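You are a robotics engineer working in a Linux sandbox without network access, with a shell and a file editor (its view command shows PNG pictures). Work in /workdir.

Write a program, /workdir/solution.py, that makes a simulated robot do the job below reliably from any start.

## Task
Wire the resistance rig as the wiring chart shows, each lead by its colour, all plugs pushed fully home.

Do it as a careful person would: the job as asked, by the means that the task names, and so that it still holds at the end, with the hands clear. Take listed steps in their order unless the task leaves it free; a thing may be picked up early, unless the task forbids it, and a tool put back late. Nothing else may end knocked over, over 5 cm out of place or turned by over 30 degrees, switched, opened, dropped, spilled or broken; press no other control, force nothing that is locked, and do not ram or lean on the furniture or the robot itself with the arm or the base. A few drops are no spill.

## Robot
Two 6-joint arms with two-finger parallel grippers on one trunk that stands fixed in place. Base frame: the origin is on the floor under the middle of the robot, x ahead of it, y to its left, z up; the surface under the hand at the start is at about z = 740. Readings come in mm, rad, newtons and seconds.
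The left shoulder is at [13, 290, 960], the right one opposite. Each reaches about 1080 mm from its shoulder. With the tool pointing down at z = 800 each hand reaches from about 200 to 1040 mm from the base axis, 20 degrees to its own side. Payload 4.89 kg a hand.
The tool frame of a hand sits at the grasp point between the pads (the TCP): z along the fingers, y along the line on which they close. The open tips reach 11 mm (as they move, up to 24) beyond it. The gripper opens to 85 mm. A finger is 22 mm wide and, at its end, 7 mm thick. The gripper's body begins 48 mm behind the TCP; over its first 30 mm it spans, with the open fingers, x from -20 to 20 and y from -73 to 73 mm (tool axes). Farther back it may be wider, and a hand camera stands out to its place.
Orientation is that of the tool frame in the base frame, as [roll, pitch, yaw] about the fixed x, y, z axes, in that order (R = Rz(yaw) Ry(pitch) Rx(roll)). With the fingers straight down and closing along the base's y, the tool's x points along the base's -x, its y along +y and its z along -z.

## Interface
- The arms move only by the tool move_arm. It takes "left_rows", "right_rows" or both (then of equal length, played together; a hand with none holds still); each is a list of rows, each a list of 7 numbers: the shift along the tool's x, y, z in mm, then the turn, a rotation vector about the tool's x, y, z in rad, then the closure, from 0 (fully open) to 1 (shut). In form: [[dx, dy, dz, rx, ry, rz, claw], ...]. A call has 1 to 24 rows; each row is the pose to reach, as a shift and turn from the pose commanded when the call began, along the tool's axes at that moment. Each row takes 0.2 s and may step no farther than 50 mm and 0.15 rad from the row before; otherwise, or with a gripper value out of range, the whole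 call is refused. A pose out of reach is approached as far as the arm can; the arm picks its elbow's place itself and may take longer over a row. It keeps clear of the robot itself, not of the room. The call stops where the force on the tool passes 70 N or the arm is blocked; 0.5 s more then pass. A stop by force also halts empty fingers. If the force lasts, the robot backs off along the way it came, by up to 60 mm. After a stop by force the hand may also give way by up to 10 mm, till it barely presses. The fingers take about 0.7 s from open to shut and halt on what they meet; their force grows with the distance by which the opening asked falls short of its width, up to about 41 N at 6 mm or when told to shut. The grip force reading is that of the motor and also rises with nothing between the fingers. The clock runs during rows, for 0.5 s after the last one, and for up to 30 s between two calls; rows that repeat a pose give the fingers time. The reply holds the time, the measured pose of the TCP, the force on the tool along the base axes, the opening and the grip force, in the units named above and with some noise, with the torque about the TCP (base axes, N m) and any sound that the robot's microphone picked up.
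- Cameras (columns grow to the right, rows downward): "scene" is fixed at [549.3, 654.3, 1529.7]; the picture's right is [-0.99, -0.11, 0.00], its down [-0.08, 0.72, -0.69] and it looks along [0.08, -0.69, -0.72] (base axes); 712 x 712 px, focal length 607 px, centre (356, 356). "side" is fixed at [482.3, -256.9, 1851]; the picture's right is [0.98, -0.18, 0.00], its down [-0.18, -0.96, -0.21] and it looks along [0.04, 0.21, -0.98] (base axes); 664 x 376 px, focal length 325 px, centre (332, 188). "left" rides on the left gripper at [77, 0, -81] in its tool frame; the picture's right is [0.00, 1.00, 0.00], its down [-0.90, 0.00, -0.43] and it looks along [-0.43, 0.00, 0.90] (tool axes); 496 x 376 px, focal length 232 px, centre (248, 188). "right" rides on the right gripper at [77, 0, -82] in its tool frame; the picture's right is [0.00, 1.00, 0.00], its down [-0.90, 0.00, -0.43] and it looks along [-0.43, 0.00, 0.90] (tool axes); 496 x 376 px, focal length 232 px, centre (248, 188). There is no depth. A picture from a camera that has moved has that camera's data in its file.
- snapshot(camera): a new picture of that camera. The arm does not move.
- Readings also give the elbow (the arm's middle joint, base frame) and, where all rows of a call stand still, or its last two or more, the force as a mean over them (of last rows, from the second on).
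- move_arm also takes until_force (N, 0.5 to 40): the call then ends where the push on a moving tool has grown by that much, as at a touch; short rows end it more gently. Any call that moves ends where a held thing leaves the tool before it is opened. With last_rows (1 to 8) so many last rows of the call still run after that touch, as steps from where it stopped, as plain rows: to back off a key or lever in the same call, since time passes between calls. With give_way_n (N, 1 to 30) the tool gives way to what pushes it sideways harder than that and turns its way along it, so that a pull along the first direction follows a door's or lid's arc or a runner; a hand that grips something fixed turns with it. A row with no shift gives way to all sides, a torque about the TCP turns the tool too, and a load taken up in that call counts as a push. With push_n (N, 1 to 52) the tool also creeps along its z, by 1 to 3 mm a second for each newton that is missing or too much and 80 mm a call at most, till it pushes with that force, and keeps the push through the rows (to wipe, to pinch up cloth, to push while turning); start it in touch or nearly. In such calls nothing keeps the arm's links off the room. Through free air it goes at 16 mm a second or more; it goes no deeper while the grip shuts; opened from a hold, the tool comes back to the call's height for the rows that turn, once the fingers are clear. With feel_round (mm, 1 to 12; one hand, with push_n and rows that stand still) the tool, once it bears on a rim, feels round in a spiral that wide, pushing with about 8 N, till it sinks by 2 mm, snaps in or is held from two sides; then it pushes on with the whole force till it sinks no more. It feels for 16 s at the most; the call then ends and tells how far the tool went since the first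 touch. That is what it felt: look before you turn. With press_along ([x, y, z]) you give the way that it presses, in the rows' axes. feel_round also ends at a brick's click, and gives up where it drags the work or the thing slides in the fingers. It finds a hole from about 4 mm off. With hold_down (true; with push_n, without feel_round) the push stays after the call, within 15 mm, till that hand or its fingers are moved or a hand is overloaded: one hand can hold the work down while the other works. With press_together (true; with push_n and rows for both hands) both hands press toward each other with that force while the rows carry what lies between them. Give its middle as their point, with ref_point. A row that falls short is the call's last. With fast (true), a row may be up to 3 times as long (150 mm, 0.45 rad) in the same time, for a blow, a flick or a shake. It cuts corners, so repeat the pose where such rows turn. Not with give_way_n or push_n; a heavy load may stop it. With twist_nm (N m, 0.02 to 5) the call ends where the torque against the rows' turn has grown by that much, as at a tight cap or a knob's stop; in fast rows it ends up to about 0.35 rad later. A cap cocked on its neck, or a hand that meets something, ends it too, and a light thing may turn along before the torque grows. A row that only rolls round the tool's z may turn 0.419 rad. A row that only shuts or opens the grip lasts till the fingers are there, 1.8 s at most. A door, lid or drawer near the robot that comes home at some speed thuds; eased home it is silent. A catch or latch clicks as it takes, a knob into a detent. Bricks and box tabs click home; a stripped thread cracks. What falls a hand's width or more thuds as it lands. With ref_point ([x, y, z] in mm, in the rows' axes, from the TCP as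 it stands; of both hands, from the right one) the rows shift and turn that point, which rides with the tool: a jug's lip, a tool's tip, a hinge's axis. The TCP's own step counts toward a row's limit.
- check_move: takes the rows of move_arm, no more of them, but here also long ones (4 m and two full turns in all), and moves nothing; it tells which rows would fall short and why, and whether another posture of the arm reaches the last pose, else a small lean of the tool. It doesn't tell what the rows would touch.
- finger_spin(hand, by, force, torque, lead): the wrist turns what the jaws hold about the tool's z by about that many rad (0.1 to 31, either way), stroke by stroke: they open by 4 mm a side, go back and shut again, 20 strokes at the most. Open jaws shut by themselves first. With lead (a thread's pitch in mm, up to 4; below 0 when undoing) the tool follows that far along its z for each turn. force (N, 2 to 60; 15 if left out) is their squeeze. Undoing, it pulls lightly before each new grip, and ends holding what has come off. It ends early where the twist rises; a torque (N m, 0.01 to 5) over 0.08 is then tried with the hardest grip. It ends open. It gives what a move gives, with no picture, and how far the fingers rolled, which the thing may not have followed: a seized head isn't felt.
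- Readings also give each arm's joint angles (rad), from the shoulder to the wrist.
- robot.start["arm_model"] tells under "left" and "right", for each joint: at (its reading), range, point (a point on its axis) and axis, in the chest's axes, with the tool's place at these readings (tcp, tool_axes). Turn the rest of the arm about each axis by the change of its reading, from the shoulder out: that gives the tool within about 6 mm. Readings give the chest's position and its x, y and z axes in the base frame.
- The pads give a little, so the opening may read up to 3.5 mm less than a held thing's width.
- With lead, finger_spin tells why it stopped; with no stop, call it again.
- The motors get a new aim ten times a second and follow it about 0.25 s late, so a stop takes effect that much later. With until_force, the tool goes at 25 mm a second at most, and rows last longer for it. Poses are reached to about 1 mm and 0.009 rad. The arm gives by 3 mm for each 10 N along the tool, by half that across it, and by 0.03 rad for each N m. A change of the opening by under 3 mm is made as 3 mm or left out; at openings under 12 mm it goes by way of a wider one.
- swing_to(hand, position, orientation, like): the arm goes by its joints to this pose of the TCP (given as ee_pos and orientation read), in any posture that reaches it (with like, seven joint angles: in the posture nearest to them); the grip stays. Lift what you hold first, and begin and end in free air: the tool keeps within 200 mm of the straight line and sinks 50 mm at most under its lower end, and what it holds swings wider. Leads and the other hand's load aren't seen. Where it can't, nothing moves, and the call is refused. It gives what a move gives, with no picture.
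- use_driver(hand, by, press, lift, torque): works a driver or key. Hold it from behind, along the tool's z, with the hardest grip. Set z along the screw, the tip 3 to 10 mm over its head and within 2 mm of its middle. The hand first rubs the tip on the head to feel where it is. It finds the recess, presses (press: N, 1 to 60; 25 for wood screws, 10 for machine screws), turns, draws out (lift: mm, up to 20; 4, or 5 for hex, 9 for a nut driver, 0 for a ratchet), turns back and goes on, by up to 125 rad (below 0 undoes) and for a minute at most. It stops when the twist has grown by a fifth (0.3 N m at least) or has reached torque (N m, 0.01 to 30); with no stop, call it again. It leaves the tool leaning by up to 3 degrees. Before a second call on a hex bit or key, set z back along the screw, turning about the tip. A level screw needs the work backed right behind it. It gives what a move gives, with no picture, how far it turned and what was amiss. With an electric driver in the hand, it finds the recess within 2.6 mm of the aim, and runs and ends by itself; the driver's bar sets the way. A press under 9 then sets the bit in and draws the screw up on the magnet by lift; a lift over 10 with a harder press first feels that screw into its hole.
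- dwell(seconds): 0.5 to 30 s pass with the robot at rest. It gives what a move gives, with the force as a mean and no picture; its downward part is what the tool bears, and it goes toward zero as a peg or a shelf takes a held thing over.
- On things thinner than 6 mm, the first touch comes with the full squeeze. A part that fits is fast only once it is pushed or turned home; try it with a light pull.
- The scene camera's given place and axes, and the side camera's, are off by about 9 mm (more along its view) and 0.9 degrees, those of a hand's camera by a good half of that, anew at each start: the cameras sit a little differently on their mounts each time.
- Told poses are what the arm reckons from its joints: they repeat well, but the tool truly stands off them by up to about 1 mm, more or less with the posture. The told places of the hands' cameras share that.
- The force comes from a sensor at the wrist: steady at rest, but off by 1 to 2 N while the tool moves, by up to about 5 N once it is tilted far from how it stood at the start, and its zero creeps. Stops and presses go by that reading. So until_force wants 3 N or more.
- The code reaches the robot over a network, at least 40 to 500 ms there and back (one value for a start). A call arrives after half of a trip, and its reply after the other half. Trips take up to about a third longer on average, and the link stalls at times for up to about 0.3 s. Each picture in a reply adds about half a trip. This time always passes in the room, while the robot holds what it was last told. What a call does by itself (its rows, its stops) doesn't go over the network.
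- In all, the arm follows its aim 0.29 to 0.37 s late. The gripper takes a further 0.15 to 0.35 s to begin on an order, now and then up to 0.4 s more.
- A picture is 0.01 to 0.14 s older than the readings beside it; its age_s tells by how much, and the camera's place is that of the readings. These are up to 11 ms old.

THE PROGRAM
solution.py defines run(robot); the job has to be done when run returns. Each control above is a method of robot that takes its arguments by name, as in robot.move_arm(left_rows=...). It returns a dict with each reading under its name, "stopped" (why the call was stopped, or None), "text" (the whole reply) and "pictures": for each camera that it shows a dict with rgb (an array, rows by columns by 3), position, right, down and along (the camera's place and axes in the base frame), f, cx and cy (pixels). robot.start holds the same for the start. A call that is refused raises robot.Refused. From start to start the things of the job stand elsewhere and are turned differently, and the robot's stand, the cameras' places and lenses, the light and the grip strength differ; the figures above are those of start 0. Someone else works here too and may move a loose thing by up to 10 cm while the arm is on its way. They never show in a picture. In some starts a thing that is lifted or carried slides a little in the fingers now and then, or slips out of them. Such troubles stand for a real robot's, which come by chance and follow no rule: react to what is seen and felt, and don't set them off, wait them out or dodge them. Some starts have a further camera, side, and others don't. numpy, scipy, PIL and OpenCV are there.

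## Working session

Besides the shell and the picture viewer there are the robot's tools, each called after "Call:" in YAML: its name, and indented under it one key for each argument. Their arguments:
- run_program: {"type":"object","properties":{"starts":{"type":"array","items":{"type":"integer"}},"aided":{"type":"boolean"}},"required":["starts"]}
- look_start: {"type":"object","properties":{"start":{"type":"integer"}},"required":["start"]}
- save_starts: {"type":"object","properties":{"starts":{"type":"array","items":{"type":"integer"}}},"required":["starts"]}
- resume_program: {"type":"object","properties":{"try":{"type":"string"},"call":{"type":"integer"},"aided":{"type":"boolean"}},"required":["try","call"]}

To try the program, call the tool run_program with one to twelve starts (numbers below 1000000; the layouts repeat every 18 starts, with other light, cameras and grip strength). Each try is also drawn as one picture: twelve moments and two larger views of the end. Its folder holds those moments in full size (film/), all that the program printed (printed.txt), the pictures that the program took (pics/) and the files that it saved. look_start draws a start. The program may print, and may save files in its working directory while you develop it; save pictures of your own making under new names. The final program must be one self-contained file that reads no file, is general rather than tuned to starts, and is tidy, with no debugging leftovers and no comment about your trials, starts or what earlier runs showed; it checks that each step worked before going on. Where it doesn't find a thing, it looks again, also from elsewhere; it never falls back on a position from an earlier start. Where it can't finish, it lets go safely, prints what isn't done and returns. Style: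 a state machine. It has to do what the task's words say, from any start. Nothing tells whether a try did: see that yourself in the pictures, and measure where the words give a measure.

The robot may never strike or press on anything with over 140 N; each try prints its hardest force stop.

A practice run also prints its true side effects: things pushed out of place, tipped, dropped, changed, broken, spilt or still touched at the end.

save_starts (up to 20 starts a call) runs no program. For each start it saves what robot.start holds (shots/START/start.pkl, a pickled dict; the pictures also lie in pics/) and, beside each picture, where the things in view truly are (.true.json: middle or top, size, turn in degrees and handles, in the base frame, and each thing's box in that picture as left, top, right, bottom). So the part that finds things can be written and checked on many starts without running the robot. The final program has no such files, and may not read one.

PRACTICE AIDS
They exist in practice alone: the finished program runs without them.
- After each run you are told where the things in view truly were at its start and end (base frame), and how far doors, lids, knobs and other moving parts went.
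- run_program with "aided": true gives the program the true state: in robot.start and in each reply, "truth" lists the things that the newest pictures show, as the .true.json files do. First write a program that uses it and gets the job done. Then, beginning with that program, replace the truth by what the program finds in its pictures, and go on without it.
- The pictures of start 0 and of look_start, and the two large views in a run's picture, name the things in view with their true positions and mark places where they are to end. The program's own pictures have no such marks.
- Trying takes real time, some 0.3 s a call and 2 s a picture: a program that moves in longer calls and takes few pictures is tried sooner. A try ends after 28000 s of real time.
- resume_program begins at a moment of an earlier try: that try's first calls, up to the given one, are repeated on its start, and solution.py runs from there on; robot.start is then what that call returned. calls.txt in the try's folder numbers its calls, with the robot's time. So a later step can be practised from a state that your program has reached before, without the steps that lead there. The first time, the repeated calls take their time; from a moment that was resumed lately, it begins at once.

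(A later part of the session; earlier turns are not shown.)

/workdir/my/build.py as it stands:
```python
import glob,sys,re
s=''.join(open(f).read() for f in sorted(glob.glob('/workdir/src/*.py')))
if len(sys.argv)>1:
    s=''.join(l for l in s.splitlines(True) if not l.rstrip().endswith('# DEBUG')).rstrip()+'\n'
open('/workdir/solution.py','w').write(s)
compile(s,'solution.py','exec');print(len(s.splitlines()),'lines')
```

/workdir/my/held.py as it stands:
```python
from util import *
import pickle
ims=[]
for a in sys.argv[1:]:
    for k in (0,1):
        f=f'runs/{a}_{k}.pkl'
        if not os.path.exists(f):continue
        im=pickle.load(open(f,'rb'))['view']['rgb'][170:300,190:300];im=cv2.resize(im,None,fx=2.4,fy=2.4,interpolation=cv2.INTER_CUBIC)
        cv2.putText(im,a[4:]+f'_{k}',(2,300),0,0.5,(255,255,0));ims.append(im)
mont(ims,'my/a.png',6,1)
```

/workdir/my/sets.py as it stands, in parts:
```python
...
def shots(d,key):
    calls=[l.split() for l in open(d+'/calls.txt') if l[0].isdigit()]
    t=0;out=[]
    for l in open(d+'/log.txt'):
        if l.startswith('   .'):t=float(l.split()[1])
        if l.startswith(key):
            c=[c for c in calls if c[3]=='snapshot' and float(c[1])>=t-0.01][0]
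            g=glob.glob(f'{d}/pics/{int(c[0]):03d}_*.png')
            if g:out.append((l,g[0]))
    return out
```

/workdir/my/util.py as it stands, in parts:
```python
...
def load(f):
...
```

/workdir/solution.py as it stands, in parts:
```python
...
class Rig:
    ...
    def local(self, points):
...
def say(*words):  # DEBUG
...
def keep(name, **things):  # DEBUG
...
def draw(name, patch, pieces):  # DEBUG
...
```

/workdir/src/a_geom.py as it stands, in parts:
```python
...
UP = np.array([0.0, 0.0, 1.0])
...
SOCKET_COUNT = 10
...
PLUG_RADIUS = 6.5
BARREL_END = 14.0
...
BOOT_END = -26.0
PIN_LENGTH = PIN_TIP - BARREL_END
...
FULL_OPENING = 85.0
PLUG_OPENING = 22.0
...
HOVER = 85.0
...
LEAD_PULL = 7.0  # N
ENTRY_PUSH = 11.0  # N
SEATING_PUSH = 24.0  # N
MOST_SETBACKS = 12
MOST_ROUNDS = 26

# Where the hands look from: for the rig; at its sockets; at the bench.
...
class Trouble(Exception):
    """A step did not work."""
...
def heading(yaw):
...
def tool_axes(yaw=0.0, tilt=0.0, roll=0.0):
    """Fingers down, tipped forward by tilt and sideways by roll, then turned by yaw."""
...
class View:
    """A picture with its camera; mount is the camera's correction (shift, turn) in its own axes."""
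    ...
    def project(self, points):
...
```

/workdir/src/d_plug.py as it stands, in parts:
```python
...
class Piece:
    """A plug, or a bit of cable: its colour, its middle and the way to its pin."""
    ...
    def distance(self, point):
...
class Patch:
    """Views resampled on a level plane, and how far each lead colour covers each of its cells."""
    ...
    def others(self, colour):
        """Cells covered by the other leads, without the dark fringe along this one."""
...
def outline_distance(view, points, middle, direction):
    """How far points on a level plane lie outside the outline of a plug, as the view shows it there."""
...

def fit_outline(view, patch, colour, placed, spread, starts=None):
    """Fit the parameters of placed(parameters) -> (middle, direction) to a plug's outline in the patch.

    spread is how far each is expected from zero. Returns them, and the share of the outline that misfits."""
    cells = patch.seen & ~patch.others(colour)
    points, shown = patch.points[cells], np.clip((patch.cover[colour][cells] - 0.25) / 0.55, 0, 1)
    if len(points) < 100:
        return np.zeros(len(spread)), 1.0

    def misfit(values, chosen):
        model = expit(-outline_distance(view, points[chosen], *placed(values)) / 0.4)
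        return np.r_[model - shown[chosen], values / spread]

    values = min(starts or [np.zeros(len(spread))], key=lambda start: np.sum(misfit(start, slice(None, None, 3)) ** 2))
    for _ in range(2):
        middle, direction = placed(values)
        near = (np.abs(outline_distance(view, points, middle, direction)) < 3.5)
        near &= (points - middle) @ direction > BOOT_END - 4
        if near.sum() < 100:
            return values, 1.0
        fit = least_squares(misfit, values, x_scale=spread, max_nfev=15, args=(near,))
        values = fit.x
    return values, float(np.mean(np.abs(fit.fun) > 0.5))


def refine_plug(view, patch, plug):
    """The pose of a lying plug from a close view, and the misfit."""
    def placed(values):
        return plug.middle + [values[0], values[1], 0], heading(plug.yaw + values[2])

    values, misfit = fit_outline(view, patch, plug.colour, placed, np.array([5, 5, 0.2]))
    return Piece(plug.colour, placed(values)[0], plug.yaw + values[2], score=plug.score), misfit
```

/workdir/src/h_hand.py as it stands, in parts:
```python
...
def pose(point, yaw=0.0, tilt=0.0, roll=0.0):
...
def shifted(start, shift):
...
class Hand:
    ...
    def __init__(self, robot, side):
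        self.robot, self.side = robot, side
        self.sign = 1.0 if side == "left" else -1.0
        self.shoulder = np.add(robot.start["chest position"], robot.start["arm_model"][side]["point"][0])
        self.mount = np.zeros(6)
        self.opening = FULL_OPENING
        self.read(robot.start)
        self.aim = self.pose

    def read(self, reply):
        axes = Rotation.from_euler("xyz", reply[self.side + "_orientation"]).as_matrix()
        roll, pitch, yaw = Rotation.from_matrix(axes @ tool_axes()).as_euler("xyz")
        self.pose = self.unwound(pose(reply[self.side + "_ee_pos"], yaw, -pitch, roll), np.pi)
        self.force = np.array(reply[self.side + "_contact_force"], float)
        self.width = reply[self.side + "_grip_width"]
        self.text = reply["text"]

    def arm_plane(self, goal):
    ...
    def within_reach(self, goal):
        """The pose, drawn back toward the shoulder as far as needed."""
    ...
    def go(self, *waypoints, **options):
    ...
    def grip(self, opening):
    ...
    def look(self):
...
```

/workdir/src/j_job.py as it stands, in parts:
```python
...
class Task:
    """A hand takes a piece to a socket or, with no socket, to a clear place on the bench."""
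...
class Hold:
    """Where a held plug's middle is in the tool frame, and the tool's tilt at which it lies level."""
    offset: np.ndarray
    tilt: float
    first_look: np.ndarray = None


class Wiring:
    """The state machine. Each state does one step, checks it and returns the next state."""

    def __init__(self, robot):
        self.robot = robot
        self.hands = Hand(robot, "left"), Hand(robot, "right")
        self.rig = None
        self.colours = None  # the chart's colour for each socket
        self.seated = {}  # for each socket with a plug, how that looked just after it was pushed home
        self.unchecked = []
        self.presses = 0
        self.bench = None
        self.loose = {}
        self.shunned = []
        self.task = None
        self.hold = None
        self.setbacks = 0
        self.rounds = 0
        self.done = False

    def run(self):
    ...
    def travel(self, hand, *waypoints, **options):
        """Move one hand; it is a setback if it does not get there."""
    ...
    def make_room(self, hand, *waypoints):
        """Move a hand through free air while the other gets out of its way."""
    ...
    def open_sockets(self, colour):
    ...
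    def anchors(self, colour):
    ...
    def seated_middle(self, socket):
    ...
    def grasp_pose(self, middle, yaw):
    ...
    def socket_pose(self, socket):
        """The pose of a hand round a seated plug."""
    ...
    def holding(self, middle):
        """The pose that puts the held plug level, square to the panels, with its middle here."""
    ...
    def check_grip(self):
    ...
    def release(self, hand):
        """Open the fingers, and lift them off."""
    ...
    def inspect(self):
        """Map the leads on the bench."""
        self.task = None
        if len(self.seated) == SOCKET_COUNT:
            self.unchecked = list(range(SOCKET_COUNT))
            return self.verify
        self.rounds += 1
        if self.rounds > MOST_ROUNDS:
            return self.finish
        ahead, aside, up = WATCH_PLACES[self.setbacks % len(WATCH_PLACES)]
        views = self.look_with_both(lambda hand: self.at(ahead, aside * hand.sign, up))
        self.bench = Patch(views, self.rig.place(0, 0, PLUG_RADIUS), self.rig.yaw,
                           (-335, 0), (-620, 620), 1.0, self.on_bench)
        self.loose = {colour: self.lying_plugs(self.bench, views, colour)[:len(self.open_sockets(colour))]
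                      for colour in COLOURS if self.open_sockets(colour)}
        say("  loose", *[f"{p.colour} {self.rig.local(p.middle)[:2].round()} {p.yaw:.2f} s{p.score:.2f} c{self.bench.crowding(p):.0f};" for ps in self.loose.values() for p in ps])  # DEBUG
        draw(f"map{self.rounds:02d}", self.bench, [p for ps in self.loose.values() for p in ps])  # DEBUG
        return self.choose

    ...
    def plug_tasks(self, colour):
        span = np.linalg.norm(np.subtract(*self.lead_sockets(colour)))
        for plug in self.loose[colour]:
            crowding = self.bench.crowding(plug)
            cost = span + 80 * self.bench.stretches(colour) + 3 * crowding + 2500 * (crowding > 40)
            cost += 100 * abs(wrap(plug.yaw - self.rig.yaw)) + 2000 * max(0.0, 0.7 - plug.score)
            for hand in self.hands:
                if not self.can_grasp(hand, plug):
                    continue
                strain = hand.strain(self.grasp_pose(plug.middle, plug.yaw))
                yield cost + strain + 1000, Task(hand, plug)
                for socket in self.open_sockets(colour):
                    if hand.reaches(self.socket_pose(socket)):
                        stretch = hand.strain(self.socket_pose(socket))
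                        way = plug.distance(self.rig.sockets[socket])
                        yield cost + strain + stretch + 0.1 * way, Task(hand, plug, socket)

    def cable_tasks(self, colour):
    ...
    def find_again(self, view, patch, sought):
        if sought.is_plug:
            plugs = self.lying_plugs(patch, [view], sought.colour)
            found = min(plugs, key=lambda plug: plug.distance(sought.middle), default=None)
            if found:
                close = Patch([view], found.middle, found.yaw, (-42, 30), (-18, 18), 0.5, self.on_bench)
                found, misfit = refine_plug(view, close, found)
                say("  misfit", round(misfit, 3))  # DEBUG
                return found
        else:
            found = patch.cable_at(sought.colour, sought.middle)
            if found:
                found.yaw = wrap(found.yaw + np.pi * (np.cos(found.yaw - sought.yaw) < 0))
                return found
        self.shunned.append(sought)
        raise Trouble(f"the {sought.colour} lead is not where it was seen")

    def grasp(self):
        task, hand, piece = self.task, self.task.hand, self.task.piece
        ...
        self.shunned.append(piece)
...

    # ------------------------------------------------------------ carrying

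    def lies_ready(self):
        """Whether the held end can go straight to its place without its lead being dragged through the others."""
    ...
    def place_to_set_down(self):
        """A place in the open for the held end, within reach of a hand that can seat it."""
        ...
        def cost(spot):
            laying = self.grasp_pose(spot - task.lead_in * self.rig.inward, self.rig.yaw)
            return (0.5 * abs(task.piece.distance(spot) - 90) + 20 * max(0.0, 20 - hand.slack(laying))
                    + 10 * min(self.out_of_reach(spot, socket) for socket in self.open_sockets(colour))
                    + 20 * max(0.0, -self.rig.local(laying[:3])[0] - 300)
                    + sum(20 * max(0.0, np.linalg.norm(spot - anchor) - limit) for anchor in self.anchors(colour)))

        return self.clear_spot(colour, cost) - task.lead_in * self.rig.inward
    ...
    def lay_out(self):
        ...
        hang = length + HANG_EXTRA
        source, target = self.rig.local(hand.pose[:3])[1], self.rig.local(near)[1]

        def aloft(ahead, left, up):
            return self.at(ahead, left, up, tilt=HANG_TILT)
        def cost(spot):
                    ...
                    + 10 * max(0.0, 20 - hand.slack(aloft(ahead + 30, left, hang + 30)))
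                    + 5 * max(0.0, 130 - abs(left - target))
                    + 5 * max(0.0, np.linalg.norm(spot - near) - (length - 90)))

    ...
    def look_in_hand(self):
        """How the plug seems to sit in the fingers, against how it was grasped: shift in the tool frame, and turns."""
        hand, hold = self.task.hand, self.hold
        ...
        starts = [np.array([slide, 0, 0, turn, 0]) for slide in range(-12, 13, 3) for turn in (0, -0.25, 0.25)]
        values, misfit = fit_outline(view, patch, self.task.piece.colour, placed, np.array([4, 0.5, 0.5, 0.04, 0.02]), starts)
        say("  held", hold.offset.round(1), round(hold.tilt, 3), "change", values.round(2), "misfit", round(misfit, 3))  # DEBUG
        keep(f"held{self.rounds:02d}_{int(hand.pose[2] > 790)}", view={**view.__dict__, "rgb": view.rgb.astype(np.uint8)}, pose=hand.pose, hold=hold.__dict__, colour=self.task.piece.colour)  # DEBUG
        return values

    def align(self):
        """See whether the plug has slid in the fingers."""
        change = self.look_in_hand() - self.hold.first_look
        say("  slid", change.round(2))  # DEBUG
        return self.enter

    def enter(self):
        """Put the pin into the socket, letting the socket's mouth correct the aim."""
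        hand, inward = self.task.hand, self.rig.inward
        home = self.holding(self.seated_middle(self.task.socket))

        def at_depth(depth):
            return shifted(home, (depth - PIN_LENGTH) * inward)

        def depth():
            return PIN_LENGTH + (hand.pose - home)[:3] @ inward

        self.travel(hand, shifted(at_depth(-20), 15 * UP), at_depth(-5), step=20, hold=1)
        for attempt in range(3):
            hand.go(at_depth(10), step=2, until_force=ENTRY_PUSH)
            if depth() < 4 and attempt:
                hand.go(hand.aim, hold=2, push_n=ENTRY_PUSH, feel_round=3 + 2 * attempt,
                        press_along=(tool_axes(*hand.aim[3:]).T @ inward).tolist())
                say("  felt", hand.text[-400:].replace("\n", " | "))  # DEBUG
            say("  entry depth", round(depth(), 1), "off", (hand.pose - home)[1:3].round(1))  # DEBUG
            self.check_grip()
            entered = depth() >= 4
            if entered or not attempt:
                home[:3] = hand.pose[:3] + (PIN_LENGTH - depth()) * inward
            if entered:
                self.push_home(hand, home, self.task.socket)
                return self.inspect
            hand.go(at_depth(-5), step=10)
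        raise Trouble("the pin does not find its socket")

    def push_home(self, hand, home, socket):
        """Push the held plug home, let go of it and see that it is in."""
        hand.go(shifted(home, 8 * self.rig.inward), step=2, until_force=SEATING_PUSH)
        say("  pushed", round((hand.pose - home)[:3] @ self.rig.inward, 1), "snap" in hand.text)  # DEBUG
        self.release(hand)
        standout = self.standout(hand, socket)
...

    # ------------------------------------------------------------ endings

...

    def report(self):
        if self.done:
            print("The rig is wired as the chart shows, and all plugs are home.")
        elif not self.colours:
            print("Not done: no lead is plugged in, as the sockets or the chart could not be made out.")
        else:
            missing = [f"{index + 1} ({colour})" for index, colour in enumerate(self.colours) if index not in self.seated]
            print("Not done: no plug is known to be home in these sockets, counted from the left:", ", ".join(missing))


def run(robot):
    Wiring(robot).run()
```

```bash
cd /workdir; python3 - <<'EOF'
import re
s=open('my/sets.py').read()
s=s.replace("""            c=[c for c in calls if c[3]=='snapshot' and float(c[1])>=t-0.01][0]
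            g=glob.glob(f'{d}/pics/{int(c[0]):03d}_*.png')
            if g:out.append((l,g[0]))
""","""            k=[i for i,c in enumerate(c for c in calls if c[3]=='snapshot') if float(c[1])>=t-0.01][0]
            out.append((l,pics[k]))
""").replace("    t=0;out=[]","    t=0;out=[];pics=sorted(glob.glob(d+'/pics/*.png'),key=lambda f:int(os.path.basename(f).split('_')[0]));pics=[p for p in pics if '/000_' not in p]")
open('my/sets.py','w').write(s)
EOF
time python3 my/t.py
```

```text
0 bla7 r0.6>0.8(-0.1) r0.4>0.7(-0.1) r0.2>0.4(-0.1) | bla1 l0.2>0.7(-0.2) l0.2>0.5(-0.2) l-0.1>0.6(-0.3) | blu8 r0.4>0.6(-0.1) r0.3>0.5(-0.1) r0.2>0.5(-0.1) | blu5 r0.2>0.5(-0.1) r0.3>0.5(-0.1) r0.1>0.3(-0.1) | gre6 r-0.4>0.2(-0.3) r-0.1>0.7(-0.3) r0.1>0.7(-0.3) | gre9 r0.0>0.7(-0.3) r-0.1>0.7(-0.3) r0.0>1.0(-0.3) | red2 r-13.2>15.5(-1.4) l-19.8>-0.8(-3.9) l0.2>0.5(-0.1) l0.1>0.3(-0.1) | red0 l-0.3>-0.7(0.1) l-0.2>-0.7(0.2) l0.1>0.4(-0.1) | yel3 l0.9>0.7(0.1) l0.7>0.5(0.1) l0.7>0.3(0.2) | yel4 r0.8>0.2(0.2) r0.7>0.3(0.1) r0.7>0.2(0.2)
1 bla7 r0.6>1.0(-0.2) r0.4>0.8(-0.2) | bla1 l-0.3>0.7(-0.4) l0.2>1.2(-0.4) | blu8 r0.4>0.6(-0.1) r0.4>0.6(-0.1) | blu5 r0.3>0.5(-0.1) r0.6>0.8(-0.1) | gre9 r-0.1>0.8(-0.3) r-0.1>0.7(-0.3) | gre6 r0.2>0.9(-0.3) r0.1>0.9(-0.3) | red0 l0.7>1.0(-0.1) l0.6>0.9(-0.1) | red2 l0.7>1.0(-0.1) l0.6>1.1(-0.2) | yel3 l1.7>1.2(0.2) l1.4>0.9(0.2) | yel4 l1.6>1.1(0.2) r1.2>0.7(0.2)
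3 bla7 r2.3>2.9(-0.2) r2.6>3.2(-0.3) r0.1>0.9(-0.3) | bla1 l0.7>1.1(-0.2) l0.9>1.4(-0.2) | blu8 r0.2>0.5(-0.1) r0.5>0.7(-0.1) | blu5 r-0.2>0.2(-0.2) r0.3>0.7(-0.2) | gre6 r-0.5>0.4(-0.4) r-0.4>0.4(-0.3) | gre9 r9.6>10.9(-0.4) r9.5>10.6(-0.4) r4.7>5.9(-0.4) | red2 r0.5>0.7(-0.1) l1.1>1.3(-0.1) l1.1>1.3(-0.1) | red0 l0.8>1.1(-0.1) l0.8>1.0(-0.1) | yel3 l1.6>1.1(0.2) l2.1>1.5(0.2) | yel4 r1.1>0.7(0.1) r0.9>0.7(0.1)
8 bla1 l-0.3>1.0(-0.5) l-0.2>1.0(-0.5) | bla7 r-0.1>1.1(-0.5) r-0.2>0.9(-0.4) | blu8 r0.4>0.9(-0.2) r0.7>0.9(-0.1) | blu5 r-0.3>0.2(-0.2) l1.0>1.4(-0.1) l0.9>1.4(-0.2) | gre6 l0.3>1.7(-0.5) r-1.3>0.5(-0.6) | gre9 r-0.3>1.1(-0.5) r-0.3>1.1(-0.5) | red0 l0.4>0.8(-0.1) l0.3>0.8(-0.2) | red2 l0.7>1.2(-0.2) l0.7>1.1(-0.2) | yel3 l1.3>0.9(0.1) l1.1>0.7(0.1) | yel4 l1.4>1.4(0.0) l2.1>1.7(0.1) l1.4>1.1(0.1)
11 bla7 r0.5>0.7(-0.1) r0.4>0.7(-0.1) r0.7>1.1(-0.1) | bla1 l0.1>0.6(-0.2) l-0.2>0.2(-0.2) l-0.1>0.3(-0.2) | blu8 r0.6>0.6(-0.0) r0.7>0.7(0.0) r0.9>0.9(-0.0) | blu5 l-0.3>2.4(-0.7) l-20.1>-0.7(-3.9) r3.7>2.9(0.3) l4.0>3.2(0.3) l4.1>3.6(0.2) | gre6 l0.5>0.8(-0.1) l0.6>0.7(-0.1) l0.2>0.7(-0.2) | gre9 r0.4>0.9(-0.2) r0.4>1.1(-0.3) r0.4>0.9(-0.2) | red2 l0.6>0.7(-0.0) l0.3>0.4(-0.0) l0.5>0.6(-0.0) | red0 l0.7>0.8(-0.0) l0.4>0.6(-0.1) l0.3>0.4(-0.1) | yel3 l1.1>0.4(0.2) l1.3>0.5(0.3) l1.3>0.5(0.3) | yel4 l1.2>0.7(0.2) l1.3>0.6(0.2) l1.3>0.5(0.3)
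15 bla7 r0.2>0.6(-0.2) r0.5>1.0(-0.2) | bla1 l0.1>0.8(-0.3) l-0.4>0.4(-0.3) | blu8 r0.7>0.8(-0.0) r0.4>0.8(-0.1) | blu5 r0.4>0.7(-0.1) r0.1>0.4(-0.1) | gre9 r0.3>1.1(-0.3) r0.1>0.9(-0.3) | gre6 r0.4>1.1(-0.3) r0.1>0.7(-0.2) | red0 l-0.1>0.2(-0.1) l0.2>0.5(-0.1) | red2 l0.3>0.7(-0.1) l0.2>0.5(-0.1) | yel3 l1.0>0.6(0.1) l1.2>0.8(0.2) | yel4 l1.4>1.0(0.2) r0.6>0.3(0.1)
real	0m16.183s
user	0m16.112s
sys	0m0.152s
```

```bash
cd /workdir; cp my/t.py my/t_stand.py; cat > my/t2.py <<'EOF'
import sys;sys.path.insert(0,'my')
from t_stand import *
import pickle
from types import SimpleNamespace as NS
def inhand(f,fit,spread=np.array([4, 0.5, 0.5, 0.04, 0.02])):
    D=pickle.load(open(f,'rb'));view=View.__new__(View);view.__dict__.update(D['view']);view.rgb=view.rgb.astype(np.float32)
    hp=D['pose'];hold=NS(**D['hold']);axes=tool_axes(*hp[3:])
    gap = view.project(hp[:3] + axes @ hold.offset)[0]
    fingertips = view.project(hp[:3] + axes @ [11, 0, 24])[1]
    def usable(view, points):
        column, row = np.moveaxis(view.project(points), -1, 0)
        return (row < fingertips - 3) | (np.abs(column - gap) < 7)
    def placed(values):
        return (hp[:3] + axes @ (hold.offset + values[:3]), axes @ tool_axes(tilt=hold.tilt + values[3]).T @ heading(values[4]))
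    patch = Patch([view], placed(np.zeros(5))[0], hp[3], (-50, 36), (-20, 20), 0.5, usable)
    starts = [np.array([slide, 0, 0, turn, 0]) for slide in range(-12, 13, 3) for turn in (0, -0.25, 0.25)]
    return D['colour'],fit(view,patch,D['colour'],placed,spread,starts)
if __name__=='__main__':
  R={}
  for f in sorted(glob.glob('runs/009_start*/held*_1.pkl')):
    o=[]
    for k in '01':
        g=f[:-5]+k+'.pkl'
        c,(a,m)=inhand(g,fit_outline);c,(b,m2)=inhand(g,fit2);o.append((a,b,m2))
    R.setdefault(c,[]).append((f,o))
  np.set_printoptions(precision=3,suppress=True,linewidth=200)
  for c in R:
    for k in (0,1):
      for j in (0,1):
        A=np.array([o[k][j] for f,o in R[c]]);print(c,k,'bloat' if j else 'plain',np.median(A,0),1.48*np.median(abs(A-np.median(A,0)),0))
  pickle.dump(R,open('my/R.pkl','wb'))
EOF
time python3 my/t2.py
```

```text
yellow 0 plain [ 0.622 -0.473 -0.04   0.002  0.005] [0.307 0.461 0.036 0.009 0.008]
yellow 0 bloat [ 0.397 -0.479  0.052  0.021  0.005  0.14 ] [0.381 0.469 0.021 0.003 0.007 0.058]
yellow 1 plain [-0.227 -0.36   0.149  0.039  0.005] [0.319 0.158 0.062 0.018 0.003]
yellow 1 bloat [ 0.004 -0.345  0.052  0.02   0.005 -0.202] [0.612 0.151 0.012 0.006 0.003 0.086]
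blue 0 plain [-0.021 -0.303  0.083  0.027  0.004] [0.36  0.326 0.064 0.008 0.005]
blue 0 bloat [ 0.065 -0.302  0.036  0.019  0.004 -0.084] [0.332 0.327 0.026 0.005 0.005 0.067]
blue 1 plain [-0.436 -0.369  0.203  0.047  0.002] [0.367 0.379 0.056 0.017 0.005]
blue 1 bloat [-0.131 -0.364  0.037  0.018  0.002 -0.254] [0.588 0.313 0.019 0.005 0.004 0.191]
green 0 plain [-0.208 -0.481  0.155  0.044  0.003] [0.317 0.155 0.061 0.012 0.005]
green 0 bloat [ 0.068 -0.456  0.045  0.02   0.003 -0.18 ] [0.286 0.155 0.033 0.009 0.006 0.059]
green 1 plain [-0.42  -0.264  0.276  0.072  0.002] [0.594 0.203 0.102 0.03  0.003]
green 1 bloat [-0.048 -0.249  0.056  0.022  0.001 -0.412] [0.599 0.197 0.025 0.01  0.004 0.15 ]
black 0 plain [ 0.609 -0.493 -0.126 -0.015  0.006] [0.53  0.288 0.176 0.036 0.01 ]
black 0 bloat [ 0.409 -0.584  0.032  0.015  0.007  0.378] [0.36  0.284 0.038 0.012 0.009 0.339]
black 1 plain [-0.343 -0.532  0.154  0.033  0.004] [0.532 0.307 0.078 0.023 0.006]
black 1 bloat [-0.19  -0.514  0.019  0.011  0.004 -0.227] [0.517 0.299 0.038 0.012 0.005 0.089]
red 0 plain [ 0.291 -0.292  0.069  0.024  0.002] [0.428 0.35  0.046 0.011 0.006]
red 0 bloat [ 0.357 -0.291  0.047  0.02   0.002 -0.05 ] [0.437 0.337 0.027 0.005 0.007 0.055]
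red 1 plain [-0.688 -0.454  0.2    0.063  0.003] [0.779 0.374 0.086 0.018 0.004]
red 1 bloat [-0.004 -0.439  0.056  0.021  0.004 -0.345] [0.887 0.367 0.033 0.006 0.008 0.123]
real	0m24.428s
user	0m24.227s
sys	0m0.368s
```

```bash
cd /workdir; python3 - <<'EOF'
import pickle,numpy as np
np.set_printoptions(precision=2,suppress=True,linewidth=200)
R=pickle.load(open('my/R.pkl','rb'))
for c in R:
    for f,o in R[c]:
        if any(abs(o[k][1][3]-0.02)>0.015 or abs(o[k][1][0])>1.3 or o[k][2]>0.04 for k in (0,1)):
            print(c,f[9:-6],*[f'plain p{a[3]:.2f} -> {np.r_[b[:3],b[3]*10,b[4:]]} m{m:.3f} |' for a,b,m in o])
EOF
python3 my/held.py 009_start3/held08 009_start3/held10 009_start1/held09 009_start8/held10 009_start0/held10 009_start11/held06
```

```text
blue start11/held05 plain p0.01 -> [-0.16 -0.45 -0.    0.08  0.   -0.02] m0.001 | plain p0.02 -> [-0.75 -0.61 -0.03  0.04  0.01 -0.12] m0.001 |
blue start11/held06 plain p0.01 -> [ 0.09  0.08  0.01  0.08 -0.01  0.03] m0.003 | plain p-0.03 -> [ 3.04 -1.43  0.02 -0.22  0.05  0.05] m0.017 |
blue start11/held15 plain p-0.01 -> [ 2.57 -0.15 -0.03 -0.13  0.02 -0.01] m0.027 | plain p-0.12 -> [-3.53 -2.58 -0.23 -0.02 -0.08  1.2 ] m0.072 |
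green start15/held13 plain p-0.01 -> [ 0.62 -0.31 -0.12 -0.3   0.03 -0.17] m0.086 | plain p0.05 -> [-0.51  0.19 -0.04 -0.14  0.02 -0.34] m0.085 |
green start3/held08 plain p0.09 -> [ 0.14 -0.62  0.09  0.44  0.02 -0.35] m0.013 | plain p0.12 -> [-0.09 -0.63  0.1   0.49  0.01 -0.62] m0.006 |
black start0/held07 plain p-0.04 -> [ 0.47 -0.19  0.04  0.3   0.    0.7 ] m0.050 | plain p0.00 -> [-0.42 -0.31 -0.01  0.01 -0.   -0.02] m0.032 |
black start0/held08 plain p-0.02 -> [ 1.05  0.16 -0.    0.12 -0.01  0.23] m0.063 | plain p0.05 -> [ 0.15 -0.57  0.02  0.22  0.   -0.26] m0.011 |
black start11/held10 plain p-0.04 -> [ 0.13 -0.96 -0.07  0.    0.01  0.41] m0.063 | plain p0.03 -> [ 0.17 -0.65 -0.01  0.11  0.01 -0.14] m0.012 |
black start15/held07 plain p-0.08 -> [ 0.25 -0.93 -0.    0.34  0.03  1.07] m0.078 | plain p0.03 -> [-0.23  0.17  0.02  0.09  0.   -0.23] m0.013 |
black start15/held10 plain p-0.08 -> [ 1.75 -0.63 -0.07 -0.18  0.01  0.61] m0.037 | plain p0.05 -> [ 0.33 -0.55  0.05  0.21  0.01 -0.25] m0.007 |
black start3/held11 plain p-0.01 -> [ 0.05 -0.75  0.06  0.22  0.02  0.51] m0.049 | plain p0.03 -> [-0.97 -0.76  0.06  0.21  0.01 -0.15] m0.018 |
black start8/held12 plain p-0.09 -> [ 1.51  0.15 -0.04 -0.04  0.    0.88] m0.096 | plain p-0.00 -> [-2.56 -0.48 -0.05 -0.22  0.01 -0.19] m0.004 |
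red start0/held11 plain p0.01 -> [ 0.87  0.69 -0.17 -0.32 -0.08 -0.35] m0.092 | plain p0.09 -> [ 0.33  0.4  -0.14 -0.32 -0.06 -0.78] m0.093 |
red start0/held12 plain p-0.00 -> [ 0.96 -0.37 -0.06 -0.15 -0.02 -0.1 ] m0.040 | plain p0.05 -> [ 0.75 -0.42  0.12  0.52 -0.02  0.01] m0.098 |
red start3/held12 plain p0.02 -> [ 0.36 -0.91  0.02  0.1   0.01 -0.09] m0.010 | plain p0.02 -> [-1.13 -0.64 -0.05 -0.11  0.01 -0.26] m0.002 |
```

View /workdir/my/a.png

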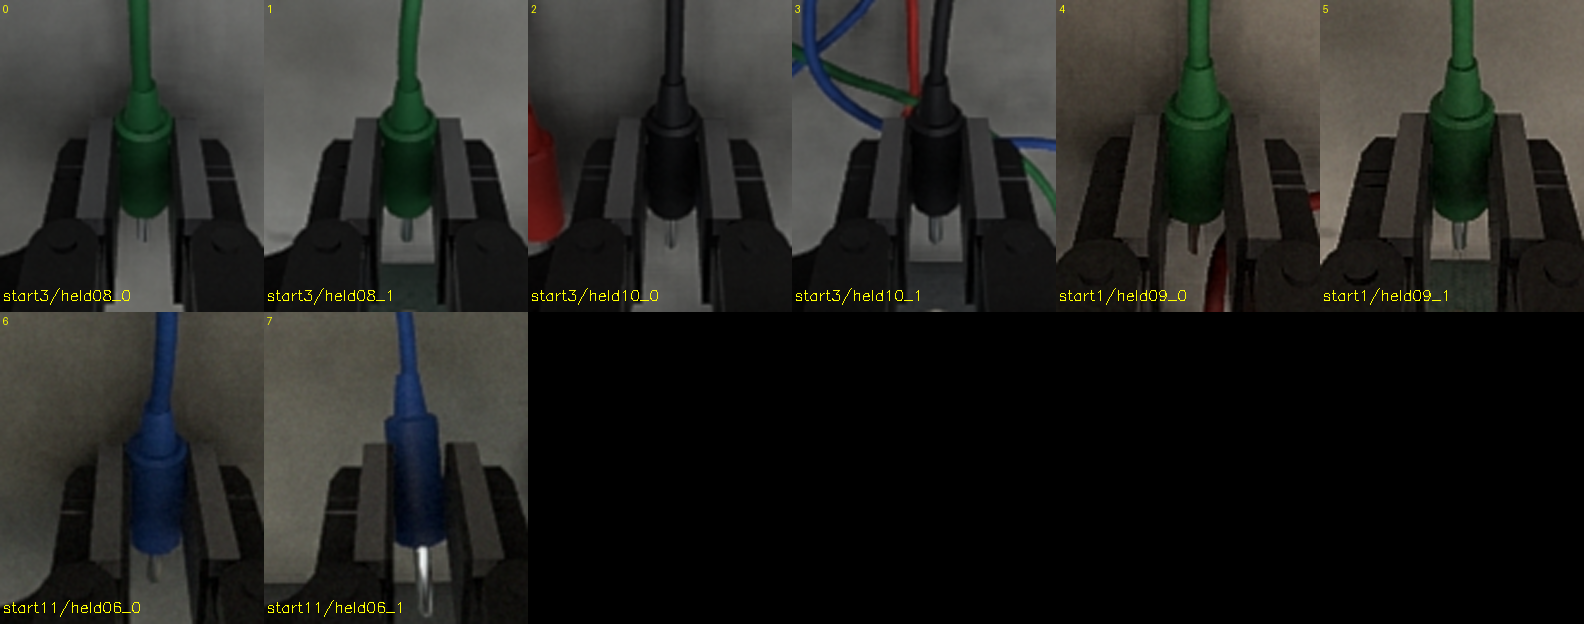

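```bash
cd /workdir; cp -r src my/src_009; python3 - <<'EOF'
import re
def sub(path, old, new, count=1):
    s=open(path).read()
    assert s.count(old)>=1, (path, old[:60])
    assert count!=1 or s.count(old)==1, ('many', path, old[:60])
    open(path,'w').write(s.replace(old,new))
def between(path, a, b, new):
    s=open(path).read(); i=s.index(a); j=s.index(b,i)
    open(path,'w').write(s[:i]+new+s[j:])

A='src/a_geom.py'
sub(A,'''ENTRY_PUSH = 11.0  # N
SEATING_PUSH = 24.0  # N
MOST_SETBACKS = 12
MOST_ROUNDS = 26
''','''MOST_SETBACKS = 14
MOST_ROUNDS = 30

# Seating a plug.
LEVEL_PITCH = 0.05  # that a level plug in the fingers seems to have, as blur shortens its outline
ENTRY_TOUCH = 7.0  # N
FEELING_PUSH = 11.0  # N
SEATING_PUSH = 24.0  # N
ENTERED_DEPTH = 6.5
MOST_STANDOUT = 1.9  # of a plug that is home, from the middle of its socket's ring
MOST_CREEP = 0.5
MOST_PRESSES = 2
''')

D='src/d_plug.py'
between(D,'def fit_outline','def refine_plug','''def fit_outline(view, patch, colour, placed, spread, starts=None, blur=1.0):
    """Fit the parameters of placed(parameters) -> (middle, direction) to a plug's outline in the patch.

    spread is how far each is expected from zero, and blur how far the outline may seem swollen or shrunk.
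    Returns the parameters, and the share of the outline that misfits."""
    cells = patch.seen & ~patch.others(colour)
    points, shown = patch.points[cells], np.clip((patch.cover[colour][cells] - 0.25) / 0.55, 0, 1)
    if len(points) < 100:
        return np.zeros(len(spread)), 1.0
    starts, spread = [np.r_[start, 0] for start in starts or [np.zeros(len(spread))]], np.r_[spread, blur]

    def misfit(values, chosen):
        model = expit((values[-1] - outline_distance(view, points[chosen], *placed(values))) / 0.4)
        return np.r_[model - shown[chosen], values / spread]

    values = min(starts, key=lambda start: np.sum(misfit(start, slice(None, None, 3)) ** 2))
    for _ in range(2):
        middle, direction = placed(values)
        near = np.abs(outline_distance(view, points, middle, direction)) < 3.5
        near &= (points - middle) @ direction > BOOT_END - 4
        if near.sum() < 100:
            return values[:-1], 1.0
        fit = least_squares(misfit, values, x_scale=spread, max_nfev=15, args=(near,))
        values = fit.x
    say("  swell", values[-1].round(2))  # DEBUG
    return values[:-1], float(np.mean(np.abs(fit.fun) > 0.5)) if abs(values[-1]) < 1.1 else 1.0


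''')

H='src/h_hand.py'
sub(H,'''        self.opening = FULL_OPENING
        self.read(robot.start)''','''        self.opening = FULL_OPENING
        self.snapped = False
        self.read(robot.start)''')
sub(H,'''        self.text = reply["text"]
''','''        self.snapped |= any("heard" in line and "snap" in line for line in reply["text"].splitlines())
        self.text = reply["text"]  # DEBUG
''')

J='src/j_job.py'
sub(J,'''    tilt: float
    first_look: np.ndarray = None
''','''    tilt: float


@dataclass
class Seat:
    """A plug in its socket: the hand that sees to it, how far it may stand out, and the presses it has just had."""
    hand: Hand
    limit: float = MOST_STANDOUT
    presses: int = 0
    doubtful: bool = False
''')
sub(J,'''        self.seated = {}  # for each socket with a plug, how that looked just after it was pushed home
        self.unchecked = []
        self.presses = 0
''','''        self.seated = {}
        self.unchecked = []
        self.last_round = False
        self.redone = set()
        self.regrasps = 0
''')
sub(J,'''        self.rounds = 0
        self.done = False
''','''        self.rounds = 0
''')
sub(J,'''        if len(self.seated) == SOCKET_COUNT:
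            self.unchecked = list(range(SOCKET_COUNT))
            return self.verify
''','''        self.last_round = len(self.seated) == SOCKET_COUNT
        if self.last_round:
            self.unchecked = list(range(SOCKET_COUNT))
            return self.verify
''')
sub(J,'''                        way = plug.distance(self.rig.sockets[socket])
                        yield cost + strain + stretch + 0.1 * way, Task(hand, plug, socket)
''','''                        way = 0.1 * plug.distance(self.rig.sockets[socket]) + 120 * self.crosses(plug, socket)
                        yield cost + strain + stretch + way, Task(hand, plug, socket)

    def crosses(self, plug, socket):
        """Whether the lead's two ends would have to change sides, which leaves a loop in it."""
        plugs, sockets = self.loose[plug.colour], self.open_sockets(plug.colour)
        leftmost = max(plugs, key=lambda plug: self.rig.local(plug.middle)[1])
        return len(plugs) == 2 and (plug is leftmost) != (socket == sockets[0])
''')
between(J,'    def grasp(self):','    # ------------------------------------------------------------ carrying','''    def close_on(self, hand, piece, goal):
        """Bring the fingers down round a piece and shut them."""
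        self.travel(hand, shifted(goal, 45 * UP), step=20)
        hand.go(goal, step=5, until_force=6)
        if hand.pose[2] > goal[2] + piece.radius:
            raise Trouble("the fingers came down on something")
        hand.grip(0.0)
        offset = tool_axes(*hand.pose[3:]).T @ (piece.middle - hand.pose[:3]) * [1, 0, 1]
        self.hold = Hold(offset, hand.pose[4])

    def grasp(self):
        task, piece = self.task, self.task.piece
        self.shunned.append(piece)
        self.close_on(task.hand, piece, self.grasp_pose(piece.middle, piece.yaw))
        self.check_grip()
        if task.socket is None:
            task.spot = self.place_to_set_down()
        return self.carry if self.lies_ready() else self.lay_out

''')
sub(J,'''                    + sum(20 * max(0.0, np.linalg.norm(spot - anchor) - limit) for anchor in self.anchors(colour)))
''','''                    + sum(max(20 * excess, -excess - 60, 0.0) for excess in excesses))
''')
sub(J,'''            laying = self.grasp_pose(spot - task.lead_in * self.rig.inward, self.rig.yaw)
''','''            laying = self.grasp_pose(spot - task.lead_in * self.rig.inward, self.rig.yaw)
            excesses = [np.linalg.norm(spot - anchor) - limit for anchor in self.anchors(colour)]
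''')
sub(J,'''                    + 5 * max(0.0, 130 - abs(left - target))
''','''                    + 3 * max(0.0, 190 - abs(left - target)) + 120 * ((left - target) * toward_far < 0)
''')
sub(J,'''        source, target = self.rig.local(hand.pose[:3])[1], self.rig.local(near)[1]
''','''        source, target = self.rig.local(hand.pose[:3])[1], self.rig.local(near)[1]
        toward_far = self.rig.local(self.rig.sockets[far])[1] - target
''')
sub(J,'''"""How the plug seems to sit in the fingers, against how it was grasped: shift in the tool frame, and turns."""''','''"""How the plug seems to sit in the fingers: its shift in the tool frame, its pitch and its yaw."""''')
sub(J,'''        values, misfit = fit_outline(view, patch, self.task.piece.colour, placed, np.array([4, 0.5, 0.5, 0.04, 0.02]), starts)
''','''        spread = [4, 0.5, 0.5, 0.04, 0.02]
        values, misfit = fit_outline(view, patch, self.task.piece.colour, placed, spread, starts, blur=0.005)
''')
sub(J,'''keep(f"held{self.rounds:02d}_{int(hand.pose[2] > 790)}"''','''keep(f"held{self.rounds:02d}_1"''')
sub(J,'''        return values

    def align''','''        return values if misfit < 0.07 else np.array([values[0], 0, 0, LEVEL_PITCH, 0])

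    def align''')
between(J,'    def align(self):','    # ------------------------------------------------------------ endings','''    def align(self):
        """Allow for how the plug sits in the fingers; if it has slid much, it is laid down to be taken anew."""
        slide, aside, _, pitch, yaw = self.look_in_hand() - [0, 0, 0, LEVEL_PITCH, 0]
        if abs(slide) > 2.5 or abs(aside) > 1.3 or abs(pitch) > 0.1 or abs(yaw) > 0.04:
            if self.regrasps < 2:
                self.regrasps += 1
                return self.put_aside
        else:
            self.hold.offset += [0, aside, -BARREL_END * pitch]
            self.hold.tilt += pitch
        return self.enter

    def before_socket(self, depth):
        """The pose at which the held plug's pin is this deep in its socket."""
        return self.holding(self.seated_middle(self.task.socket) + (depth - PIN_LENGTH) * self.rig.inward)

    def depth(self):
        return (self.task.hand.pose - self.before_socket(0))[:3] @ self.rig.inward

    def enter(self):
        """Put the pin into the socket, feeling for the hole if it meets the ring."""
        hand = self.task.hand
        hand.snapped = False
        self.travel(hand, shifted(self.before_socket(-20), 15 * UP), self.before_socket(-5), step=20, hold=1)
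        hand.go(self.before_socket(10), step=2, until_force=ENTRY_TOUCH)
        say("  entry depth", round(self.depth(), 1), "off", (hand.pose - self.before_socket(0))[1:3].round(1))  # DEBUG
        if self.depth() < ENTERED_DEPTH:
            hand.go(hand.aim, hold=2, push_n=FEELING_PUSH, feel_round=5,
                    press_along=(tool_axes(*hand.aim[3:]).T @ self.rig.inward).tolist())
            say("  entry depth", round(self.depth(), 1), "off", (hand.pose - self.before_socket(0))[1:3].round(1), "felt")  # DEBUG
        self.check_grip()
        return self.push_home if self.depth() >= ENTERED_DEPTH else self.withdraw

    def push(self, hand, travel):
        """Push the held plug firmly toward the panel, which it should meet after this travel."""
        hand.go(shifted(hand.pose, (travel + 12) * self.rig.inward), step=2, until_force=SEATING_PUSH)

    def push_home(self):
        hand, socket = self.task.hand, self.task.socket
        self.push(hand, PIN_LENGTH - self.depth())
        say("  pushed", round(self.depth() - PIN_LENGTH, 1), hand.snapped)  # DEBUG
        if not hand.snapped:
            return self.withdraw
        self.release(hand)
        self.seated[socket], self.unchecked = Seat(hand), [socket]
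        self.shunned, self.regrasps = [], 0
        return self.verify

    def withdraw(self):
        """Draw a plug that does not go home back out of its socket."""
        hand = self.task.hand
        print(f"The {self.task.piece.colour} plug does not go home; it is taken out to be grasped anew.")
        self.travel(hand, shifted(hand.pose, -35 * self.rig.inward), step=5)
        self.travel(hand, shifted(hand.aim, 25 * UP - 25 * self.rig.inward), step=20)
        self.check_grip()
        return self.put_aside

    def put_aside(self):
        task = self.task
        task.piece.middle = task.hand.pose[:3]
        task.socket, task.spot = None, self.place_to_set_down()
        return self.carry

    # ------------------------------------------------------------ checking the plugs

    def standout(self, hand, socket):
        """How far the plug in a socket stands out from the panel, or None if it cannot be made out."""
        self.make_room(hand, hand.within_reach(shifted(self.socket_pose(socket), HOVER * UP - 6 * self.rig.inward)))
        view, middle = hand.look(), self.seated_middle(socket)

        def placed(values):
            return middle + self.rig.axes @ [-values[0], values[1], 0], self.rig.inward

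        patch = Patch([view], middle, self.rig.yaw, (-60, 14), (-20, 20), 0.5, self.on_bench)
        starts = [[out, 0] for out in range(0, 18, 3)]
        values, misfit = fit_outline(view, patch, self.colours[socket], placed, [8, 0.5], starts)
        say("  standout", socket, hand.side, values.round(1), round(misfit, 3), "limit", round(self.seated[socket].limit, 1))  # DEBUG
        draw(f"seat{self.rounds:02d}_{socket}", patch, [])  # DEBUG
        return values[0] if misfit < 0.2 and values[0] > -1.5 else None

    def verify(self):
        """Look at a plug: it may have stuck on its way in, or a pull on its lead may have drawn it out a little."""
        if not self.unchecked:
            return self.finish if self.last_round else self.inspect
        socket = self.unchecked[0]
        seat = self.seated[socket]
        standout = self.standout(seat.hand, socket)
        home = seat.presses > 0 if standout is None else standout < seat.limit
        seat.doubtful = not home
        if not home and (seat.presses < MOST_PRESSES or socket not in self.redone):
            plug = Piece(self.colours[socket], self.seated_middle(socket), self.rig.yaw)
            plug.middle -= max(standout or 0.0, 1.0) * self.rig.inward
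            self.task = Task(seat.hand, plug, socket)
            return self.press_again
        if home and standout is not None:
            seat.limit = min(standout + MOST_CREEP, seat.limit)
        seat.presses = 0
        self.unchecked.pop(0)
        return self.verify

    def press_again(self):
        """Take hold of a plug in its socket and push; if that has not helped before, take it out instead."""
        hand, plug, socket = self.task.hand, self.task.piece, self.task.socket
        seat = self.seated[socket]
        seat.limit, seat.presses = MOST_STANDOUT, seat.presses + 1
        hand.opening = PLUG_OPENING
        self.close_on(hand, plug, shifted(self.socket_pose(socket), plug.middle - self.seated_middle(socket)))
        if hand.width < 1.4 * PLUG_RADIUS:
            del self.seated[socket]
            self.release(hand)
            return self.inspect
        if seat.presses > MOST_PRESSES:
            del self.seated[socket]
            self.redone.add(socket)
            return self.withdraw
        self.push(hand, plug.distance(self.seated_middle(socket)))
        self.release(hand)
        return self.verify

''')
between(J,'    def report(self):','def run(robot):','''    def report(self):
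        if not self.colours:
            print("Not done: no lead is plugged in, as the sockets or the chart could not be made out.")
            return
        missing = [f"{socket + 1} ({colour})" for socket, colour in enumerate(self.colours)
                   if socket not in self.seated or self.seated[socket].doubtful or socket in self.unchecked]
        if missing:
            print("Not done: no plug is known to be home in these sockets, counted from the left:", ", ".join(missing))
        else:
            print("The rig is wired as the chart shows, and all plugs are home.")


''')
EOF
python3 my/build.py; python3 -m pyflakes solution.py 2>&1 | head
```

```text
1216 lines
python3.13: No module named pyflakes
```

```bash
cd /workdir; python3 - <<'EOF'
exec(open('/dev/stdin').read()) if False else None
s=open('src/d_plug.py').read()
i=s.index('def refine_plug')
s=s[:i]+'''def refine_plug(view, patch, plug):
    """A lying plug with its pose fitted to a close view, if that shows its outline."""
    def placed(values):
        return plug.middle + [values[0], values[1], 0], heading(plug.yaw + values[2])

    values, misfit = fit_outline(view, patch, plug.colour, placed, [5, 5, 0.2])
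    say("  misfit", round(misfit, 3), values.round(2))  # DEBUG
    return Piece(plug.colour, placed(values)[0], plug.yaw + values[2], score=plug.score) if misfit < 0.25 else plug
'''
open('src/d_plug.py','w').write(s)
s=open('src/j_job.py').read()
old=s[s.index('                found, misfit = refine_plug'):s.index('        else:\n            found = patch.cable_at')]
s=s.replace(old,'                return refine_plug(view, close, found)\n')
open('src/j_job.py','w').write(s)
EOF
cat > my/ed.py <<'EOF'
def sub(path, old, new, count=1):
    s=open(path).read()
    assert s.count(old)>=1, (path, old[:60])
    assert count!=1 or s.count(old)==1, ('many', path, old[:60])
    open(path,'w').write(s.replace(old,new))
def between(path, a, b, new):
    s=open(path).read(); i=s.index(a); j=s.index(b,i)
    open(path,'w').write(s[:i]+new+s[j:])
A,B,C,D,H,J=['/workdir/src/'+n for n in 'a_geom.py b_sock.py c_chart.py d_plug.py h_hand.py j_job.py'.split()]
EOF
python3 my/build.py; cat > my/t.py <<'EOF'
import sys;sys.path.insert(0,'my')
from util import *;from sets import *
import pickle
exec(open('solution.py').read())
say=lambda *a:None;keep=lambda *a,**k:None
from types import SimpleNamespace as NS
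for f in sorted(glob.glob('runs/009_start*/held*_1.pkl')):
    D=pickle.load(open(f,'rb'));view=View.__new__(View);view.__dict__.update(D['view']);view.rgb=view.rgb.astype(np.float32)
    w=Wiring.__new__(Wiring);w.rounds=0;w.regrasps=0;w.hold=Hold(D['hold']['offset'],D['hold']['tilt']);w.task=NS(hand=NS(look=lambda:view,pose=D['pose']),piece=NS(colour=D['colour']))
    v=w.look_in_hand();r=w.align().__name__
    if r!='enter' or abs(v[3]-0.05)>0.03:print(f,D['colour'],v.round(2),r)
EOF
python3 my/t.py
```

```text
1215 lines
runs/009_start0/held07_1.pkl black [-0.43 -0.32  0.    0.   -0.  ] enter
runs/009_start1/held02_1.pkl yellow [-0.25 -0.71  0.01  0.02 -0.01] enter
runs/009_start1/held09_1.pkl green [-0.13 -0.12  0.34  0.08  0.  ] enter
runs/009_start11/held02_1.pkl yellow [-0.62 -0.27  0.06  0.02  0.  ] enter
runs/009_start11/held05_1.pkl blue [-0.87 -0.62  0.04  0.02  0.01] enter
runs/009_start11/held06_1.pkl blue [ 3.14 -1.43 -0.01 -0.03  0.05] put_aside
runs/009_start3/held08_1.pkl green [-0.63 -0.69  0.37  0.12  0.  ] enter
runs/009_start3/held12_1.pkl red [-1.36 -0.68  0.09  0.02  0.  ] enter
runs/009_start8/held05_1.pkl green [ 0.2  -0.24  0.36  0.09  0.  ] enter
runs/009_start8/held06_1.pkl green [-1.15 -0.28  0.35  0.09  0.  ] enter
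runs/009_start8/held12_1.pkl black [-2.76 -0.49  0.05 -0.    0.01] put_aside
```

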